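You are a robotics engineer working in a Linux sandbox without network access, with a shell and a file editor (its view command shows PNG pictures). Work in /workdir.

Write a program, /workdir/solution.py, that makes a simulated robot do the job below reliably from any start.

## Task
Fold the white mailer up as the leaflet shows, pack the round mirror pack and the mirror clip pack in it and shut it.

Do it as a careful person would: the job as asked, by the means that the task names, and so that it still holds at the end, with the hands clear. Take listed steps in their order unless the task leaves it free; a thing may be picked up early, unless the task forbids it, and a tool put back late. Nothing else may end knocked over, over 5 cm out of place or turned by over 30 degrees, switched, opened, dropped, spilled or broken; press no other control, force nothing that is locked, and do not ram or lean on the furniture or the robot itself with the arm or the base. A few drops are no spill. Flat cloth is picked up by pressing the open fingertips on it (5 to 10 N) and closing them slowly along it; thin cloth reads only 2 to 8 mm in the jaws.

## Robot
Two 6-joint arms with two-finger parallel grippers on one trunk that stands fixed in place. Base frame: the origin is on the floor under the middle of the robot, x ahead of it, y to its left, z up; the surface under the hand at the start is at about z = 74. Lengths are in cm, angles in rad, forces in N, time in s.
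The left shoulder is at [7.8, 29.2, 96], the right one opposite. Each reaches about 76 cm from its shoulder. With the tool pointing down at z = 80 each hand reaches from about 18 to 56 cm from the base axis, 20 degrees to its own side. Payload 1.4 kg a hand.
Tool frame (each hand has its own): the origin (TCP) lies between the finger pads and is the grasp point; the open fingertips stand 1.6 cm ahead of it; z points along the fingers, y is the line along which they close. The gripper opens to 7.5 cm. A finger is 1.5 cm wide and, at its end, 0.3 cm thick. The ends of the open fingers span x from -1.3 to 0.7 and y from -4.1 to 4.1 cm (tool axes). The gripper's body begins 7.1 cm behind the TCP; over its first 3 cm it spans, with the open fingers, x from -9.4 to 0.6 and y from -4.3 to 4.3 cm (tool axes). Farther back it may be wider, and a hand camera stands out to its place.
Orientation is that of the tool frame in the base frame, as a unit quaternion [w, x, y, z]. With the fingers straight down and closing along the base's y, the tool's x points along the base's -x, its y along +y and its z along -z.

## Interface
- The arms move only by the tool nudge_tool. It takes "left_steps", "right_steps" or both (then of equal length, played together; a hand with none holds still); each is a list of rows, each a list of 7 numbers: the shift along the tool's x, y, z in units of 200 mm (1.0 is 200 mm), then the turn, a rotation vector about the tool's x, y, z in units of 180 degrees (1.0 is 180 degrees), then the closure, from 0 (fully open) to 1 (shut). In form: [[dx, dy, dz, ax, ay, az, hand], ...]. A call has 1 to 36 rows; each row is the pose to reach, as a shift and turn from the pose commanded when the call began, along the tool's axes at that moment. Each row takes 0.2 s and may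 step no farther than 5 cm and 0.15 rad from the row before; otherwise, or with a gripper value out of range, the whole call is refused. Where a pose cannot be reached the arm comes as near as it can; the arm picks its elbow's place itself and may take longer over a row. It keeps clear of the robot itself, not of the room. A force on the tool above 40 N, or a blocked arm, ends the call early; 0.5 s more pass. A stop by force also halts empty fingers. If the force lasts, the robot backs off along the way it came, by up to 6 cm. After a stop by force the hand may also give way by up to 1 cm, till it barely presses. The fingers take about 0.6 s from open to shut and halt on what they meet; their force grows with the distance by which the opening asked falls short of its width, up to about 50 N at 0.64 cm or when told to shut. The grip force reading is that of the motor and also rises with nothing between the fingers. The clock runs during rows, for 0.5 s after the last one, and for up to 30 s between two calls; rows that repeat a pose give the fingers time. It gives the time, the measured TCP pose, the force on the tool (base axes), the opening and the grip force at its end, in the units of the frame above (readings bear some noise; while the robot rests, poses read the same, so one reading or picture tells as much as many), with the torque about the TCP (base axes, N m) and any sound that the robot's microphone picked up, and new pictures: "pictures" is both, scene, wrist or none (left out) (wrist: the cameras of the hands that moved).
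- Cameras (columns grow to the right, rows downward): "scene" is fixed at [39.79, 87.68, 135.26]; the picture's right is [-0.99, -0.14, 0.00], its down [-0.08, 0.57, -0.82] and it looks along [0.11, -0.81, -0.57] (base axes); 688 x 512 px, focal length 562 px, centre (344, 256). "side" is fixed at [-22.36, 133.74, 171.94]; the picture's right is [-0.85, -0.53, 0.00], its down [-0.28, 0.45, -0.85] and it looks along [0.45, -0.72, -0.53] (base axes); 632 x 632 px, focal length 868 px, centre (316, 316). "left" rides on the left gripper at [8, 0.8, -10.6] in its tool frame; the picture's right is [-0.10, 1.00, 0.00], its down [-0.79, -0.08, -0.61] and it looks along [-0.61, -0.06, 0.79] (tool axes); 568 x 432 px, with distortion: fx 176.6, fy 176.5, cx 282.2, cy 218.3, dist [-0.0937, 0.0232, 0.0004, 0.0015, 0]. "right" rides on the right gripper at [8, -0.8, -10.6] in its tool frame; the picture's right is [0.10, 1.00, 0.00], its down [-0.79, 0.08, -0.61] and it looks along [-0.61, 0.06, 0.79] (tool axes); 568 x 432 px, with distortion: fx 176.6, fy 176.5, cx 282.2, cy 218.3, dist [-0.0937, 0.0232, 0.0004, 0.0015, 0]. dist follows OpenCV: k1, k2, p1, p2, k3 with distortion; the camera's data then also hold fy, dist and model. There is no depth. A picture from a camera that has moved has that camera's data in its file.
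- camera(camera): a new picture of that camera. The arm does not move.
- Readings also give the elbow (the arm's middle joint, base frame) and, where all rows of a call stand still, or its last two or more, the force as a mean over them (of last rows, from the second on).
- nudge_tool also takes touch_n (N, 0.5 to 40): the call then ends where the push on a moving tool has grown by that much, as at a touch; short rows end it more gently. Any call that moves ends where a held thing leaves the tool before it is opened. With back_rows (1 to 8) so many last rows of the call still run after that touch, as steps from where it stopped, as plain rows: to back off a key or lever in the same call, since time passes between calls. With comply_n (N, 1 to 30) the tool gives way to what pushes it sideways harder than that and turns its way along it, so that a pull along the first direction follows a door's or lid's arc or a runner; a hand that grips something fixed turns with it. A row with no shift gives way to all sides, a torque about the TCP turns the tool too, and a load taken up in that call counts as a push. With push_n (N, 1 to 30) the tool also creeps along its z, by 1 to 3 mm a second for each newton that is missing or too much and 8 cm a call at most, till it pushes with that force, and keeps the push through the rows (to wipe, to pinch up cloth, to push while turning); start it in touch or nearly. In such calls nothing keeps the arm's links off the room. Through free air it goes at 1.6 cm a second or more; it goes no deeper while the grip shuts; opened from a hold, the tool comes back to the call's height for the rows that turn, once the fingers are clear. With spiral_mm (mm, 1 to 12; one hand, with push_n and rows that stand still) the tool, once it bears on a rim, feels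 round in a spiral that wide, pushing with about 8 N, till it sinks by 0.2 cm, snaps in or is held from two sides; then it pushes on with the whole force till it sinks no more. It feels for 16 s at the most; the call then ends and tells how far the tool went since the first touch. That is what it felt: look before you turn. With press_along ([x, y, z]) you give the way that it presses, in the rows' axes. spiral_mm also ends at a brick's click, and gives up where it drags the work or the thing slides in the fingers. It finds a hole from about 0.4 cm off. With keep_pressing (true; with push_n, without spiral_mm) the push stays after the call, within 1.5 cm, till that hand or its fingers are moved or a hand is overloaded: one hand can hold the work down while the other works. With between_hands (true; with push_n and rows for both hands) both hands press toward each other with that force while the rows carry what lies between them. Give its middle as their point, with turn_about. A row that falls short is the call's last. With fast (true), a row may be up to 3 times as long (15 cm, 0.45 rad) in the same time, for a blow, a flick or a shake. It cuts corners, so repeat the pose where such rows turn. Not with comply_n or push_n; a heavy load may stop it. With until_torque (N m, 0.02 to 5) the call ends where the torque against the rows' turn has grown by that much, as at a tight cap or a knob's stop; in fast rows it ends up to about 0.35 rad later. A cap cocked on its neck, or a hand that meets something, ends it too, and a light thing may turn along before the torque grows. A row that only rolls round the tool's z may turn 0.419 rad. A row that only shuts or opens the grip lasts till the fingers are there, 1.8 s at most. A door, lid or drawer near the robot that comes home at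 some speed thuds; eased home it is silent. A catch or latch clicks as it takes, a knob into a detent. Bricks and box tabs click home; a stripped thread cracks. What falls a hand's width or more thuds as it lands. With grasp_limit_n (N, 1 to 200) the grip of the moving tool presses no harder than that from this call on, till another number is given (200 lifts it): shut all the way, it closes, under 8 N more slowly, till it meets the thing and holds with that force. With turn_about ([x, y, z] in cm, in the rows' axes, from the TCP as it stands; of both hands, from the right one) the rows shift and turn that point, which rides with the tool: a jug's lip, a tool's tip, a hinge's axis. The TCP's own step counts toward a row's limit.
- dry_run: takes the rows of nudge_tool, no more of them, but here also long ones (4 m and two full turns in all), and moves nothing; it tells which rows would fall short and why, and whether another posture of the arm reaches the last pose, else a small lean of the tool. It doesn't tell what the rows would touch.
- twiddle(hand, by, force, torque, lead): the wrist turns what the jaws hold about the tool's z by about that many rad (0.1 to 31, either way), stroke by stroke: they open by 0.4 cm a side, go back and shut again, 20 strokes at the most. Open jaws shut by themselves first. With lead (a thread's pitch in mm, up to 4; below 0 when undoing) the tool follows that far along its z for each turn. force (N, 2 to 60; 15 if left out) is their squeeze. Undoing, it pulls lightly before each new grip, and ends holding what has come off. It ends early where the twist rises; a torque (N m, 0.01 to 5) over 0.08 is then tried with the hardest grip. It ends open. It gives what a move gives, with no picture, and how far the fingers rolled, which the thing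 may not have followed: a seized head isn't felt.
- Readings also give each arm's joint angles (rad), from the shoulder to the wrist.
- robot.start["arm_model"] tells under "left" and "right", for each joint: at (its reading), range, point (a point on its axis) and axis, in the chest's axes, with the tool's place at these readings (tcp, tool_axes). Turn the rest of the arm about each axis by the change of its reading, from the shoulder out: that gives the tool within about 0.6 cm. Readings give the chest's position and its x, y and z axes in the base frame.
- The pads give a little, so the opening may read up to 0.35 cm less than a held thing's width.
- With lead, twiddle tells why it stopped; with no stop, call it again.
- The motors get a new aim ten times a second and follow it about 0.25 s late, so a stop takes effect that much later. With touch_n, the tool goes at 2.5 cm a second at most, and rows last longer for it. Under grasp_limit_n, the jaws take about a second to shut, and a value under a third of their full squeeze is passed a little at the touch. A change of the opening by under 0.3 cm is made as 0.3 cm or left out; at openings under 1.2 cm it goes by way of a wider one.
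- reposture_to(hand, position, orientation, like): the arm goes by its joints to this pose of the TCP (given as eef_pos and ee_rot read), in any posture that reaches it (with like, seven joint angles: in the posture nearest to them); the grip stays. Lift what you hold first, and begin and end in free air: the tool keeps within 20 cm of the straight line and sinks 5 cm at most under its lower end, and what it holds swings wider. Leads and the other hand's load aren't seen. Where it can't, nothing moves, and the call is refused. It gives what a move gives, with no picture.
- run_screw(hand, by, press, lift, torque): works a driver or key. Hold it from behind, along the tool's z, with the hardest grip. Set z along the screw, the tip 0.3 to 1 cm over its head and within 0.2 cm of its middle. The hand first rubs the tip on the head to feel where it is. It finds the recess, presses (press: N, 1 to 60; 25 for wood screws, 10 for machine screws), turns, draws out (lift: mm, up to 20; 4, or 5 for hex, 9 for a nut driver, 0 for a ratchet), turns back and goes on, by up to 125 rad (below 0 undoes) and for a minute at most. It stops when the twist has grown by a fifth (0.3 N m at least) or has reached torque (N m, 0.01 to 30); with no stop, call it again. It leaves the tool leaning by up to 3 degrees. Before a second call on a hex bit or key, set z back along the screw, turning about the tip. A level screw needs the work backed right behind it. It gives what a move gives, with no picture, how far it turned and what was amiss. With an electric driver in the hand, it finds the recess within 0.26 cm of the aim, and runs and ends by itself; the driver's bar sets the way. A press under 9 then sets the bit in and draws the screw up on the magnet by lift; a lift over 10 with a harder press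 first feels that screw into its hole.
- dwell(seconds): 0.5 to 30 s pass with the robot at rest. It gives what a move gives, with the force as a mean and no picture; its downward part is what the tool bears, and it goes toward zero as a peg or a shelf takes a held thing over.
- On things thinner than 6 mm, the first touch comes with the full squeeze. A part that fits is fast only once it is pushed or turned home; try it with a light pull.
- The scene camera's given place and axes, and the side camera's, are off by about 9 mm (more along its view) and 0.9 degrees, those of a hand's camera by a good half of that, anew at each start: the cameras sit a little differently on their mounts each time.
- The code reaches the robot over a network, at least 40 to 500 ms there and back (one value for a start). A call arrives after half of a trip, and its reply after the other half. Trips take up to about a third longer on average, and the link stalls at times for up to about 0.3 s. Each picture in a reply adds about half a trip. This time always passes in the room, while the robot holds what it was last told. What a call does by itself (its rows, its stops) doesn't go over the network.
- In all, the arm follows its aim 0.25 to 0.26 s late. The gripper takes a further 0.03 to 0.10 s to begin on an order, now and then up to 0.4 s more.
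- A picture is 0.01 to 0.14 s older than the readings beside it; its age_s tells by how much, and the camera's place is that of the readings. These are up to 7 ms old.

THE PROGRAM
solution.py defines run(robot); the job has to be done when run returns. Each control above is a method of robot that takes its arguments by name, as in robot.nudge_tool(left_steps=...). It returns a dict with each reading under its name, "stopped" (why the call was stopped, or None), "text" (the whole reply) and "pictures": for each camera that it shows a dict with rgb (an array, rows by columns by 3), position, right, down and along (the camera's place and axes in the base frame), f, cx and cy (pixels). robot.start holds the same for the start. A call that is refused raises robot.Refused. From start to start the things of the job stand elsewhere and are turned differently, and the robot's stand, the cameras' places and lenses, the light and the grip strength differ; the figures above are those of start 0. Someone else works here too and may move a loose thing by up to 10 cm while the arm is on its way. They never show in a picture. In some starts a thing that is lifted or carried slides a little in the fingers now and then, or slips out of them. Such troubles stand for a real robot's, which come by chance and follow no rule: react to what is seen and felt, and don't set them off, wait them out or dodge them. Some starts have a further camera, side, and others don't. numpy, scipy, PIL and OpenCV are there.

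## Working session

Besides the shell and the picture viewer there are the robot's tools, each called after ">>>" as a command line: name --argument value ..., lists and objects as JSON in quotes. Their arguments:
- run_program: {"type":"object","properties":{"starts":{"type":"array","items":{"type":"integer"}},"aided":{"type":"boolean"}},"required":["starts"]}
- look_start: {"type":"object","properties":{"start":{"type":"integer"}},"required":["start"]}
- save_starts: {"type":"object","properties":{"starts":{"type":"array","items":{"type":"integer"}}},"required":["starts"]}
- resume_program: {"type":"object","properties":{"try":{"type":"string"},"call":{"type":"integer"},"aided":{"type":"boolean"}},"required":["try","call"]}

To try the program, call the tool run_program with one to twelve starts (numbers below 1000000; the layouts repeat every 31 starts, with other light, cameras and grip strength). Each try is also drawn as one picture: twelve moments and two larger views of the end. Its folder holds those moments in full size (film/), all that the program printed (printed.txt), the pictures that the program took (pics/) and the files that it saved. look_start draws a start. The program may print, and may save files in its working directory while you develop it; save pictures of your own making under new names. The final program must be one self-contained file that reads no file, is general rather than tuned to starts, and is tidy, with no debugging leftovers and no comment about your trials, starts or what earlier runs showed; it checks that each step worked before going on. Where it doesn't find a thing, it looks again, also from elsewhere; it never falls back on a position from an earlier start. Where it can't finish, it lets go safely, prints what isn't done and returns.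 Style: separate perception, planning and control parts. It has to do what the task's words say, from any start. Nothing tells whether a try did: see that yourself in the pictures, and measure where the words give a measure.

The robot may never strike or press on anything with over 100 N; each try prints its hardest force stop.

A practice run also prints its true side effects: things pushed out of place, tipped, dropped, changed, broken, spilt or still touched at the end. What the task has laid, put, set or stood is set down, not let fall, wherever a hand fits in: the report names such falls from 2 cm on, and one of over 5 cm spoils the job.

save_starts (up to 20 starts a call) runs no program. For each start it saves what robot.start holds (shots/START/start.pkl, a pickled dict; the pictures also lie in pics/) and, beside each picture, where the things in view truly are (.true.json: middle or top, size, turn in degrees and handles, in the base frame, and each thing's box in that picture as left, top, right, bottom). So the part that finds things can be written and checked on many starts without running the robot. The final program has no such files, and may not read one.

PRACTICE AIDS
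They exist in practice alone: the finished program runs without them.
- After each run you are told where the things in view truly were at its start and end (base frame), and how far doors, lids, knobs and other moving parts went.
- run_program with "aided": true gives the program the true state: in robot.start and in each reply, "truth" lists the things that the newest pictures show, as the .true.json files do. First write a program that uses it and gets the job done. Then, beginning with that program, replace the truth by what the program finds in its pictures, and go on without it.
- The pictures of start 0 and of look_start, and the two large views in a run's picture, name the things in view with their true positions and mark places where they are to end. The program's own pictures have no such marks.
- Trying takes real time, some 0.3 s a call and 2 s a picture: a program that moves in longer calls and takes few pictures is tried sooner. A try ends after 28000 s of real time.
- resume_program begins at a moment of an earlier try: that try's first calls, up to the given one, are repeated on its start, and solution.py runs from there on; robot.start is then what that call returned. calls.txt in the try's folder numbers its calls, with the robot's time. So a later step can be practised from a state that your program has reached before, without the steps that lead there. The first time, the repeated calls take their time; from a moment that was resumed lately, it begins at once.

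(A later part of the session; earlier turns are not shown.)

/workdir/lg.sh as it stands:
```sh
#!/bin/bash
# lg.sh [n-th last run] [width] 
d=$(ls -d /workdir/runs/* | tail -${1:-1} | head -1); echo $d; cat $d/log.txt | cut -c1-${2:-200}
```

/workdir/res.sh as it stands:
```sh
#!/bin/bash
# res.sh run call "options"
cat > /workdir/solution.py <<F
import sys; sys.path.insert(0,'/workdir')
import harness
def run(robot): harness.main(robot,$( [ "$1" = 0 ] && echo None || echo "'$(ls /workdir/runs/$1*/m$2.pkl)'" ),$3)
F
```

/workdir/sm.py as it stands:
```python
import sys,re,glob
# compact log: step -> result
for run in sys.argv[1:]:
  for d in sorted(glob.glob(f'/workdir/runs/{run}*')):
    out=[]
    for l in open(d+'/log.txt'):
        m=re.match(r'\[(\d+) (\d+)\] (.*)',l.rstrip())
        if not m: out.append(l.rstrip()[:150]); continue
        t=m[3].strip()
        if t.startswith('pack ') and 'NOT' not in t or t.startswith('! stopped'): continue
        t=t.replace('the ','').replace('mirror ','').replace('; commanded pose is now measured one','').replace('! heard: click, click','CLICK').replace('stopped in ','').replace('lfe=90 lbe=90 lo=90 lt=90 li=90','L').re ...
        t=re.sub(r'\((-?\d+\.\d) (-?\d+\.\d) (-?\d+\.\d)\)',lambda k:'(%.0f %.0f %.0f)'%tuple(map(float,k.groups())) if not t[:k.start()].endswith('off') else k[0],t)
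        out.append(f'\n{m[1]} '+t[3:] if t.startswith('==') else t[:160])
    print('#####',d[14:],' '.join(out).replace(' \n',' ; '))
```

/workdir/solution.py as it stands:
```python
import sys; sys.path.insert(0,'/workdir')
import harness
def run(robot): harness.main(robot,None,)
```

```bash
cd /workdir; python sm.py 129
```

```text
##### 129_start1 calibration 17 median 0.11 p75 0.18 max 0.38 last 0.15 lines [12.5 14.5 21.5] [14.5 21.5] SURVEY (41 1 -12)  z 74.02 edge 21.5 true (42 0 -12)  53s ; 47 moving round pack aside ; 64 moving clip pack aside (41 0 -12) ; 83 mv back (36 6 -2) ; 100 lifting a wing (35 6 -2) lw=17 ; 112 raising back wall (35 6 0) b=86 l=-30 lbe=-38 lw=14 rbe=-39 ; 127 mv front (40 2 0) ; 138 lifting front wall (40 2 0) f=10 | TRUE l=-29 ; 152 raising front wall (40 2 -1) f=95 lfe=-40 rfe=-40 ; 164 easing front wall (40 2 -1) f=87 ; 172 folding left front ear (40 2 -1) f=83 lfe=83 ; 182 folding left back ear (40 2 -1) lbe=88 ; 193 folding right front ear (40 2 -1) rfe=81 ; 203 folding right back ear (40 2 -1) b=81 rbe=85 ; 214 lifting left wall (40 2 -1) li=14 ; 226 raising left wall (40 2 -1) lo=50 li=20 ; 237 righting back wall (40 2 -1) b=91 lo=47 ; 247 righting front wall (40 2 -0) f=88 lo=38 ; 257 closing left wall STOP row 7 (left hand): held thing left tool STOP row 26 (left hand): force on tool passed its limit at 40 N  PRINT Trouble with closing left wall: row 26 (left hand): force on tool passed its limit at 40 N  (40 2 -1) f=85 b=86 lfe=81 lbe=90 lo=90 lt=90 li=90 | TRUE lfe=90 ; 279 closing left wall 1 CLICK STOP row 26 (left hand): force on tool passed its limit at 40 N  PRINT Trouble with closing left wall: row 26 (left hand): force on tool passed its limit at 40 N  (40 2 -0) f=88 b=90 lfe=90 ; 299 lifting right wall (40 2 -0) ri=7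 ; 311 raising right wall (40 2 -0) rfe=86 ro=50 rt=3 ri=16 ; 322 closing right wall STOP row 26 (right hand): force on tool passed its limit at 40 N  PRINT Trouble with closing right wall: row 26 (right hand): force on tool passed its limit at 40 N  (41 2 1) rfe=89 rt=58 ri=58 ; 343 closing right wall 1 STOP row 26 (right hand): force on tool passed its limit at 40 N  PRINT Trouble with closing right wall: row 26 (right hand): force on tool passed its limit at 40 N  (41 2 1) ; 363 closing right wall 2 (41 2 1) rfe=81 ro=92 rt=90 ri=90 | TRUE rfe=90 rbe=90 ; 377 closing right wall 3 STOP row 26 (right hand): force on tool passed its limit at 40 N  PRINT Trouble with closing right wall: row 26 (right hand): force on tool passed its limit at 40 N  (41 2 1) rfe=92 rbe=10 ro=49 | TRUE rfe=86 rbe=85 rbend=116 ; 397 closing right wall 4 CLICK (41 2 1) rbe=90 ro=90 ; 415 packing round pack (41 2 1) ; 436 packing clip pack (41 2 1) (41 2 1) ; 462 creasing left wing (41 2 0) l=-20 lw=59 ; 477 folding left wing (42 1 -4) lw=104 ; 487 creasing right wing (42 1 -4) rw=56 | TRUE off(0.4 0.1 -0.1) ; 502 folding right wing (43 2 1) rw=100 ; 513 mv tuck (42 -2 19)  | TRUE tk=0 off(0.3 0.2 0.1) ; 523 creasing tuck flap (42 -2 19) l=-19 tk=58 ; 539 mv shut (38 -2 89) rw=104 | TRUE rw=98 ; 549 lowering lid (38 -3 89) l=14 | TRUE rw=98 ; 561 shutting lid (39 -3 89) l=88 tk=87 | TRUE rw=98 PRINT The mailer is folded, packed and shut. END
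##### 129_start10 calibration 17 median 0.14 p75 0.21 max 0.49 last 0.08 lines [13.5] [14.] SURVEY (28 0 29)  z 74.03 edge 13.8 true (30 0 29)  56s ; 50 moving clip pack aside (28 0 28) ; 69 mv back (33 6 7) ; 99 mv back 1 (34 6 3) ; 108 lifting a wing (34 6 2) lw=18 ; 120 raising back wall (34 6 4) b=87 l=-30 lbe=-42 lw=16 rbe=-41 ; 135 mv front (40 2 1) ; 148 lifting front wall (40 2 1) f=11 ; 162 raising front wall (40 2 0) f=95 lfe=-40 rfe=-40 ; 174 easing front wall (40 2 0) f=87 ; 182 folding left front ear (40 2 0) f=83 lfe=83 ; 192 folding left back ear (40 2 0) lbe=87 lw=19 ; 203 folding right front ear (40 2 0) rfe=78 ; 213 folding right back ear (40 2 0) b=74 rbe=82 ; 224 lifting left wall (40 2 -0) li=12 ; 238 raising left wall (40 2 -0) lo=51 li=18 ; 249 righting back wall (40 2 1) b=91 lo=39 ; 259 righting front wall (40 2 0) f=90 lo=20 ; 269 raising left wall 1 (40 2 0) f=87 lo=51 ; 280 closing left wall STOP row 36 (left hand): held thing left tool STOP row 3 (left hand): held thing left tool (40 2 0) lfe=87 lt=56 li=56 ; 299 closing left wall 1 CLICK (40 2 0) L ; 313 lifting right wall (40 2 0) ri=8 ; 325 raising right wall (40 2 0) rfe=85 rbe=85 ro=50 rt=3 ri=15 ; 336 closing right wall (40 2 0) ro=91 rt=90 ri=90 | TRUE rfe=90 ; 351 closing right wall 1 CLICK (40 2 0) rfe=90 rbe=90 ; 369 packing round pack (40 2 0) ; 390 packing clip pack (40 2 0) (40 2 0) ; 412 creasing left wing (41 2 -1) l=-19 lw=60 | TRUE off(0.4 -0.0 0.1) ; 427 folding left wing (41 1 -5) lw=101 ; 438 creasing right wing (41 1 -4) rw=57 | TRUE off(0.4 0.1 -0.2) ; 453 folding right wing (42 2 0) rw=102 ; 464 mv tuck (42 -2 19)  | TRUE off(0.3 0.1 0.0) ; 474 creasing tuck flap (42 -2 19) tk=57 ; 490 mv shut (38 -3 90) rw=107 | TRUE rw=101 ; 500 lowering lid (38 -3 88) l=16 tk=55 | TRUE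 rw=101 ; 512 shutting lid (39 -4 88) l=88 tk=88 | TRUE rw=101 PRINT The mailer is folded, packed and shut. END
##### 129_start18 calibration 16 median 0.14 p75 0.20 max 0.68 last 0.10 lines [14.] [13.5 15.5] SURVEY (30 18 -27)  z 74.00 edge 14.3 true (32 18 -27)  53s ; 47 moving round pack aside ; 64 moving clip pack aside (31 18 -27) lfe=-4 lbe=-3 rfe=-4 rbe=-3 ; 83 mv back (34 7 -4) ; 98 mv back 1 (34 7 -2) ; 106 lifting a wing (34 7 -2) lw=18 ; 118 raising back wall (34 7 -0) b=87 l=-28 lbe=-40 lw=14 rbe=-41 ; 133 mv front (40 2 -1) ; 145 lifting front wall (40 2 -0) f=11 ; 159 raising front wall (40 2 -2) f=95 lfe=-41 rfe=-44 ; 171 easing front wall (40 2 -2) f=88 rfe=-41 ; 179 folding left front ear (40 2 -3) f=83 lfe=84 ; 189 folding left back ear (40 2 -3) l=-33 lbe=86 ; 200 folding right front ear (40 2 -3) rfe=84 ; 210 folding right back ear (40 2 -3) b=79 rbe=85 ; 221 lifting left wall (40 2 -3) li=15 ; 233 raising left wall (40 2 -3) lo=52 lt=3 ; 244 righting back wall (40 2 -2) b=91 lw=20 lo=40 ; 254 righting front wall (40 1 -2) f=90 lw=25 | TRUE lw=18 ; 264 closing left wall STOP row 7 (left hand): held thing left tool CLICK (40 1 -2) L | TRUE lw=16 ; 282 lifting right wall (40 1 -1) lw=30 ri=9 | TRUE lw=16 ; 298 raising right wall (40 1 -1) rfe=88 ro=50 ri=20 | TRUE lw=16 ; 309 closing right wall STOP row 3 (right hand): held thing left tool (40 1 -1) rt=56 ri=56 | TRUE lw=16 ; 327 closing right wall 1 CLICK STOP row 26 (right hand): force on tool passed its limit at 40 N  PRINT Trouble with closing right wall: row 26 (right hand): force on tool passed its limit at 40 N  (40 1 -2) lw=23 rbe=90 ro=90 rt=90 ri=90 | TRUE lw=16 ; 351 packing round pack (40 1 -2)  | TRUE lw=16 ; 372 packing clip pack (40 1 -2)  | TRUE lw=16 (40 1 -2)  | TRUE lw=16 ; 394 creasing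 left wing (41 1 -4) l=-17 tk=5 lw=60 ; 409 folding left wing (41 0 -8) l=-21 lw=99 ; 421 mv lid flaps (41 -0 -1)  | TRUE tk=0 ; 431 creasing right wing (41 -0 -1) rw=58 ; 446 folding right wing (42 0 3) rw=102 | TRUE off(0.3 0.2 0.1) ; 458 mv tuck (42 -2 19) ; 468 creasing tuck flap (42 -2 19) tk=60 ; 484 mv shut (38 -2 89) tk=63 rw=105 | TRUE tk=58 rw=100 ; 494 lowering lid (38 -3 88) l=18 tk=58 | TRUE rw=100 ; 506 shutting lid (38 -4 90) l=92 tk=85 | TRUE rw=100 PRINT The mailer is folded, packed and shut. END
##### 129_start20 calibration 13 median 0.12 p75 0.18 max 0.25 last 0.09 lines [16.5] [16.5] SURVEY (40 23 36)  z 74.02 edge 16.5 true (40 22 35)  56s ; 50 moving clip pack aside (40 23 36) ; 69 mv back (36 9 7) ; 88 mv back 1 (34 7 2) ; 99 lifting a wing (34 7 2) lw=18 ; 111 raising back wall (34 7 5) b=85 l=-27 lbe=-34 lw=13 rbe=-34 ; 125 mv front (40 2 2) ; 137 lifting front wall (40 2 3) f=7 ; 151 raising front wall (40 3 -0) f=95 lfe=-37 rfe=-37 ; 164 mv tray (40 0 0) f=90 ; 174 easing front wall (40 0 0) f=85 ; 182 folding left front ear (40 0 -0) f=83 lfe=84 rfe=-36 ; 192 folding left back ear (40 0 -0) lbe=83 ; 203 folding right front ear (40 0 0) f=80 rfe=82 ; 213 folding right back ear (40 0 0) b=78 rbe=79 ; 224 lifting left wall (40 1 -0) li=10 ; 236 raising left wall (40 0 -0) lbe=81 lo=50 li=20 ; 247 righting back wall (40 0 0) b=88 lo=34 ; 257 righting front wall (40 0 0) f=89 ; 267 closing left wall STOP row 9 (left hand): held thing left tool CLICK (40 0 0) L ; 285 lifting right wall (40 0 1) ri=8 ; 297 raising right wall (40 0 1) rfe=84 rbe=83 ro=50 ri=18 ; 308 closing right wall STOP row 26 (right hand): force on tool passed its limit at 45 N  PRINT Trouble with closing right wall: row 26 (right hand): force on tool passed its limit at 45 N  (40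 -1 5) rfe=92 rbe=0 rt=90 ri=85 | TRUE rfe=85 rbe=85 rbend=115 ; 330 mv tray (40 0 1)  | TRUE rfe=87 rbe=85 rbend=115 off(-0.1 0.4 0.2) ; 340 closing right wall 1 CLICK STOP row 20 (right hand): force on tool passed its limit at 40 N  PRINT Trouble with closing right wall: row 20 (right hand): force on tool passed its limit at 40 N  (40 -0 0) rbe=90 ro=90 ri=90 ; 364 packing round pack (40 -0 1) ; 385 packing clip pack (40 -0 0) (40 -0 1) ; 407 creasing left wing (40 -0 -0) l=-18 lw=59 ; 422 folding left wing (41 -1 -5) lw=102 ; 433 creasing right wing (41 -0 -5) rw=58 ; 448 folding right wing (42 0 1) rw=99 ; 459 mv tuck (42 -2 19) ; 469 creasing tuck flap (42 -2 19) tk=56 ; 485 mv shut (38 -2 90) rw=103 ; 495 lowering lid (38 -3 89) l=15 ; 507 shutting lid (39 -3 89) l=92 tk=84 | TRUE tk=89 PRINT The mailer is folded, packed and shut. END
##### 129_start21 calibration 17 median 0.13 p75 0.18 max 0.29 last 0.15 lines [16.  22.5] [16.  22.5] SURVEY (40 1 37)  z 74.01 edge 22.5 true (40 1 36)  52s ; 47 moving round pack aside ; 64 moving clip pack aside (40 1 37) ; 83 mv back (36 5 13) ; 98 mv back 1 (35 6 4) ; 108 lifting a wing (34 6 4) lw=19 ; 120 raising back wall (34 6 6) b=87 l=-30 lbe=-41 lw=13 rbe=-39 ; 135 mv front (40 2 2) ; 148 lifting front wall (40 2 2) f=15 ; 160 raising front wall (40 2 2) f=95 lfe=-41 rfe=-40 ; 172 easing front wall (40 2 2) f=85 ; 180 folding left front ear (40 2 1) lfe=85 ; 190 folding left back ear (40 2 1) lbe=85 ; 201 folding right front ear (40 2 2) rfe=83 ; 211 folding right back ear (40 2 2) b=81 rbe=84 ; 222 lifting left wall (40 2 2) li=11 ; 234 raising left wall (40 2 1) lo=50 li=21 ; 245 righting back wall (40 2 2) b=91 lo=39 ; 255 righting front wall (40 2 2) f=89 ; 265 closing left wall STOP row 7 (left hand): held thing left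 tool CLICK (40 2 2) L ; 283 lifting right wall (40 2 2) l=-34 ri=10 ; 295 raising right wall (40 2 2) ro=50 ri=19 ; 306 closing right wall STOP row 3 (right hand): held thing left tool CLICK (40 2 2) R ; 328 packing round pack (40 2 2) ; 349 packing clip pack (40 2 2) (40 2 2) ; 371 creasing left wing (40 2 1) l=-20 lw=59 ; 386 folding left wing (41 1 -4) lw=101 ; 396 creasing right wing (41 1 -3) rw=57 ; 411 folding right wing (42 2 2) rw=102 ; 422 mv tuck (42 -2 19) ; 432 creasing tuck flap (42 -2 19) l=-18 tk=57 ; 448 mv shut (38 -3 89) ; 458 lowering lid (38 -3 89) l=17 tk=55 | TRUE rw=100 ; 470 shutting lid (39 -4 88) l=92 tk=84 | TRUE tk=89 rw=100 PRINT The mailer is folded, packed and shut. END
##### 129_start7 calibration 16 median 0.13 p75 0.19 max 0.63 last 0.10 lines [16.5] [17.] SURVEY (29 18 -14)  z 74.05 edge 16.8 true (29 18 -15)  48s ; 50 moving clip pack aside (29 18 -14) ; 69 mv back (33 8 -3) lfe=-2 ; 82 mv back 1 (34 7 -2) ; 91 lifting a wing (34 7 -2) lw=20 ; 103 raising back wall (33 8 0) b=86 l=-30 lbe=-40 lw=14 rbe=-38 ; 118 mv front (39 2 1) ; 131 mv front 1 (40 1 1) ; 140 lifting front wall (40 1 1) f=10 ; 154 raising front wall STOP row 17 (right hand): force on tool passed its limit at 40 N  PRINT Trouble with raising front wall: row 17 (right hand): force on tool passed its limit at 40 N  (41 1 -2) f=28 ; 170 raising front wall 1 (41 2 -4) f=95 lfe=-41 rfe=-42 ; 182 easing front wall (41 2 -3) f=85 ; 190 folding left front ear (41 2 -4) lfe=84 ; 200 folding left back ear (41 2 -4) lbe=85 ; 211 folding right front ear (41 2 -3) rfe=84 ; 221 folding right back ear (41 2 -4) b=82 rbe=86 ; 232 lifting left wall (41 2 -4) li=12 ; 244 raising left wall (41 2 -4) lo=50 lt=3 li=17 ; 255 righting back wall (41 2 -3) b=91 lo=39 ; 265 righting front wall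 (41 1 -3) f=89 ; 275 closing left wall CLICK STOP row 26 (left hand): force on tool passed its limit at 40 N  PRINT Trouble with closing left wall: row 26 (left hand): force on tool passed its limit at 40 N  (41 2 -3) L ; 296 lifting right wall (41 1 -3) ri=11 ; 308 raising right wall (41 1 -3) rfe=88 ro=51 ri=20 ; 319 closing right wall STOP row 3 (right hand): held thing left tool CLICK (42 1 -3) rbe=90 ro=90 rt=90 ri=90 ; 338 mv tray (40 0 0) ; 352 packing round pack (40 0 0) ; 373 packing clip pack (40 -0 0) (40 -0 0) ; 395 creasing left wing (41 -0 -1) l=-21 lw=59 ; 410 folding left wing (41 -0 -5) lw=101 ; 421 creasing right wing (41 -0 -5) rw=58 ; 436 folding right wing (42 0 -0) rw=102 ; 447 mv tuck (42 -2 20)  | TRUE off(0.1 0.4 -0.3) ; 457 creasing tuck flap (42 -2 19) tk=59 ; 474 mv shut (38 -2 90)  | TRUE tk=56 ; 484 lowering lid (38 -2 89) l=14 tk=58 | TRUE rw=100 ; 496 shutting lid STOP row 3 (right hand): held thing left tool (39 -3 89) l=87 tk=89 | TRUE rw=100 PRINT The mailer is folded, packed and shut. END
```

```bash
cd /workdir && ./res.sh 129_start1 322 "steps=1,verbose='closing',deep=('side','scene'),skip=True,no_look=True,split=6" && sed -i "s/^def run/import mailer as M\nfrom x2 import *\nvariant(M.close_side_wall,('work.move(roll)','work.move(roll[:4]); work.move(roll[4:])'))\ndef run/" solution.py; cp solution.py stub_close.py
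```

```text
(no output)
```

>>> resume_program --try "129_start1" --call 322 --aided true

```text
start 1: the program ran to its end; ended at 919 s after 52 calls; force stops 3, the hardest at 40 N; side effects: none; picture: runs/130_start1/film.png
truly, at the start (base frame, cm): white mailer middle [41.9, 0.4, 74.1], turned -102.0 degrees; round mirror pack middle [47.3, 37.3, 75.0], turned 138.0 degrees; white mailer inside top [42.3, 0.3, 74.3], turned -102.0 degrees; mirror clip pack middle [47.7, -33.3, 75.0], turned -54.0 degrees; white mailer right front ear middle [29.4, -10.8, 74.1], turned to -0.0 degrees (shut 90.0, open 0.0); white mailer left front ear middle [35.0, 15.6, 74.1], turned to -0.0 degrees (shut 90.0, open 0.0); white mailer right outer wall middle [38.9, -13.5, 74.1], turned to 0.0 degrees (shut 90.0, open 0.0); white mailer right wall top middle [38.1, -17.1, 74.1], turned to 0.0 degrees (shut 90.0, open 0.0); white mailer left wall top middle [45.6, 17.9, 74.1], turned to 0.0 degrees (shut 90.0, open 0.0); white mailer left outer wall middle [44.8, 14.3, 74.1], turned to 0.0 degrees (shut 90.0, open 0.0); white mailer right inner wall middle [37.4, -20.7, 74.1], turned to 0.0 degrees (shut 90.0, open 0.0); white mailer left inner wall middle [46.3, 21.4, 74.1], turned to 0.0 degrees (shut 90.0, open 0.0); white mailer front wall middle [32.1, 2.4, 74.1], turned to 0.0 degrees (shut 90.0, open 0.0); white mailer right back ear middle [48.7, -14.9, 74.1], turned to 0.0 degrees (shut 90.0, open 0.0); white mailer left back ear middle [54.3, 11.5, 74.1], turned to 0.0 degrees (shut 90.0, open 0.0); white mailer back wall middle [51.7, -1.7, 74.1], turned to -0.0 degrees (shut 90.0, open 0.0)
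truly, at the end (base frame, cm): white mailer middle [41.1, 1.6, 74.1], turned -91.0 degrees; round mirror pack middle [37.8, 43.5, 75.0], turned 161.0 degrees; white mailer inside top [41.5, 1.6, 74.3], turned -91.0 degrees; mirror clip pack middle [37.5, -43.4, 75.0], turned 20.0 degrees; white mailer left wall top middle [41.2, 12.2, 80.9], turned to 86.0 degrees (shut 90.0, open 0.0); white mailer right inner wall middle [41.0, -10.0, 80.7], turned to 60.2 degrees (shut 90.0, open 0.0); white mailer right wall top middle [41.0, -13.3, 79.7], turned to 55.9 degrees (shut 90.0, open 0.0); white mailer left front ear middle [37.4, 12.2, 77.5], turned to 89.6 degrees (shut 90.0, open 0.0); white mailer left inner wall middle [41.2, 11.8, 77.6], turned to 93.4 degrees (shut 90.0, open 0.0); white mailer left outer wall middle [41.2, 12.5, 77.5], turned to 89.6 degrees (shut 90.0, open 0.0); white mailer right front ear middle [37.2, -9.1, 77.5], turned to 85.4 degrees (shut 90.0, open 0.0); white mailer left lid wing middle [51.3, 13.7, 86.7], turned to 15.0 degrees (shut 90.0, open 0.0); white mailer left back ear middle [45.0, 12.1, 77.5], turned to 89.6 degrees (shut 90.0, open 0.0); white mailer right lid wing middle [51.6, -10.7, 86.3], turned to -1.4 degrees (shut 90.0, open 0.0); white mailer right outer wall middle [41.0, -11.3, 76.8], turned to 50.8 degrees (shut 90.0, open 0.0); white mailer right back ear middle [44.8, -9.1, 77.5], turned to 85.2 degrees (shut 90.0, open 0.0)
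truly, parts that move: white mailer right front ear turns from 90 (shut) to 0 (open) degrees: -0 at the start, -70 to 135.7 on the way, 85.4 at the end; white mailer left front ear turns from 90 (shut) to 0 (open) degrees: -0 at the start, -70 to 139.1 on the way, 89.6 at the end; white mailer right outer wall turns from 90 (shut) to 0 (open) degrees: 0 at the start, -0.1 to 90.4 on the way, 50.8 at the end; white mailer right wall top turns from 90 (shut) to 0 (open) degrees: 0 at the start, -1.3 to 99.4 on the way, 55.9 at the end; white mailer left wall top turns from 90 (shut) to 0 (open) degrees: 0 at the start, -0.8 to 99.4 on the way, 86 at the end; white mailer left outer wall turns from 90 (shut) to 0 (open) degrees: 0 at the start, -0.1 to 90.4 on the way, 89.6 at the end; white mailer right inner wall turns from 90 (shut) to 0 (open) degrees: 0 at the start, -0.1 to 109.2 on the way, 60.2 at the end; white mailer left inner wall turns from 90 (shut) to 0 (open) degrees: 0 at the start, 0 to 109.3 on the way, 93.4 at the end
Trouble with closing the right wall: stopped in row 5 (right hand): the force on the tool passed its limit at 40 N (the readings are from after the stop)
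```

```bash
cd /workdir && ./lg.sh 1 200 | sed 's/(r \[[^)]*)//' | tail -22
```

```text
[322 860] == closing the right wall 
[325 868]     . r [-3.5 -4.9  0.3] err [-0.3  0.1  0.3] F [-1. -1. 19.] o 0.0 >>  
[328 872]     . l [-5.  19.5  5.3] err [ 0.   0.1 -0.1] F [0. 2. 3.] o 3.95  >>  
[331 877]     . l [-5.4  9.6  6. ] err [-0.1 -0.6 -0.2] F [-6.  4.  2.] o 6.26  >>  rfe=90 rbe=90 ro=90 rt=42 ri=34
[332 882]   ! stopped in row 16 (right hand): the held thing left the tool; the commanded pose is now the measured one
[332 882]   STOP stopped in row 16 (right hand): the held thing left the tool; the commanded pose is now the measured one
[335 883]     . l [-5.4  9.8  3.4] err [-0.4 -0.1  0.8] F [0. 0. 0.] o 2.24  >>  rt=99 ri=58
[339 894]     . l [-5.2  9.4  2.3] err [-0.  -0.7  0.3] F [1. 0. 3.] o 3.36  >>  ro=89 rt=98 ri=54
[342 898]     . l [-5.1 10.5  2.3] err [0.1 0.  0.3] F [ 3. -3. -1.] o 0.88  >>  f=87 ro=90 rt=71 ri=109
[345 899]     . l [-5.1 10.5  2.3] err [0.1 0.  0.3] F [ 4. -3. -1.] o 0.88  >>  
[348 903]     . l [-5.6 10.8  1.5] err [-0.4  0.3  0.5] F [ 2. -2. 30.] o 0.88  >>  rt=72 ri=108
[351 904]     . l [-5.6 10.8  1.5] err [-0.4  0.3  0.5] F [ 3. -1. 29.] o 0.88  >>  
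[352 906]   STOP stopped in row 5 (right hand): the force on the tool passed its limit at 40 N (the readings are from after the stop); the commanded pose is now the measured one
[354 906]     . l [-5.2 10.7  1.1] err [0. 0. 0.] F [ 1. -1.  5.] o 1.4 >>  f=86 b=86 rt=70 ri=109
[354 906] PRINT Trouble with closing the right wall: stopped in row 5 (right hand): the force on the tool passed its limit at 40 N (the readings are from after the stop)
[357 908]     . l [35.2  8.9  1. ] err [ 0.   0.2 -0.1] F [1. 0. 5.] o 7.49 >>  f=88 b=87 rt=76 ri=77
[360 910]     . l [36.4  9.   7.3] err [-0.3  0.2 -0.6] F [-2.  0. -3.] o 7.49 >>  rfe=85 rbe=85 ro=51 rt=56 ri=60
[363 912]     . l [36.6  9.  15.1] err [-0.   0.1 -0.5] F [-2.  0. -4.] o 7.49 >>  l=-31
[367 914]     . l [37.1  6.8  0.5] err [-0.1 -0.  -0. ] F [-0.  1.  4.] o 0.0 >>  
[370 916]     . l [37.2  9.   7.1] err [-0.  -0.2 -0. ] F [-1. -0. -3.] o 0.0 >>  
[373 918]     . l [37.5  8.9 15.1] err [ 0.2 -0.3  0.1] F [-0. -0. -3.] o 0.0 >>  
[374 919] END
```

```bash
cd /workdir && ls && wc -l src/*.py && cat build.sh res.sh lg.sh
```

```text
__pycache__
build.sh
chk.py
crop.py
ctl.py
dev.py
fallback_090.py
feas.py
fk.py
geo.py
harness.py
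ident.py
lg.sh
mailer.py
mont.py
old_solution.py
ops.py
pics
res.sh
runs
shots
sm.py
solution.py
src
src_105
src_before_palm
start0
stub_close.py
sub.py
t.py
t10.py
t11.py
t12.py
t13.py
t14.py
t15.py
t16.py
t17.py
t18.py
t19.py
t2.py
t20.py
t21.py
t22.py
t23.py
t24.py
t25.py
t26.py
t27.py
t28.py
t3.py
t4.py
t5.py
t6.py
t7.py
t8.py
t9.py
v
vis.py
x1.py
x2.py
   319 src/1_models.py
   461 src/2_perception.py
   554 src/3_planning.py
   493 src/4_control.py
   323 src/5_job.py
  2150 total
#!/bin/bash
cd /workdir; cat src/[1-9]_*.py > mailer.py
#!/bin/bash
# res.sh run call "options"
cat > /workdir/solution.py <<F
import sys; sys.path.insert(0,'/workdir')
import harness
def run(robot): harness.main(robot,$( [ "$1" = 0 ] && echo None || echo "'$(ls /workdir/runs/$1*/m$2.pkl)'" ),$3)
F
#!/bin/bash
# lg.sh [n-th last run] [width] 
d=$(ls -d /workdir/runs/* | tail -${1:-1} | head -1); echo $d; cat $d/log.txt | cut -c1-${2:-200}
```

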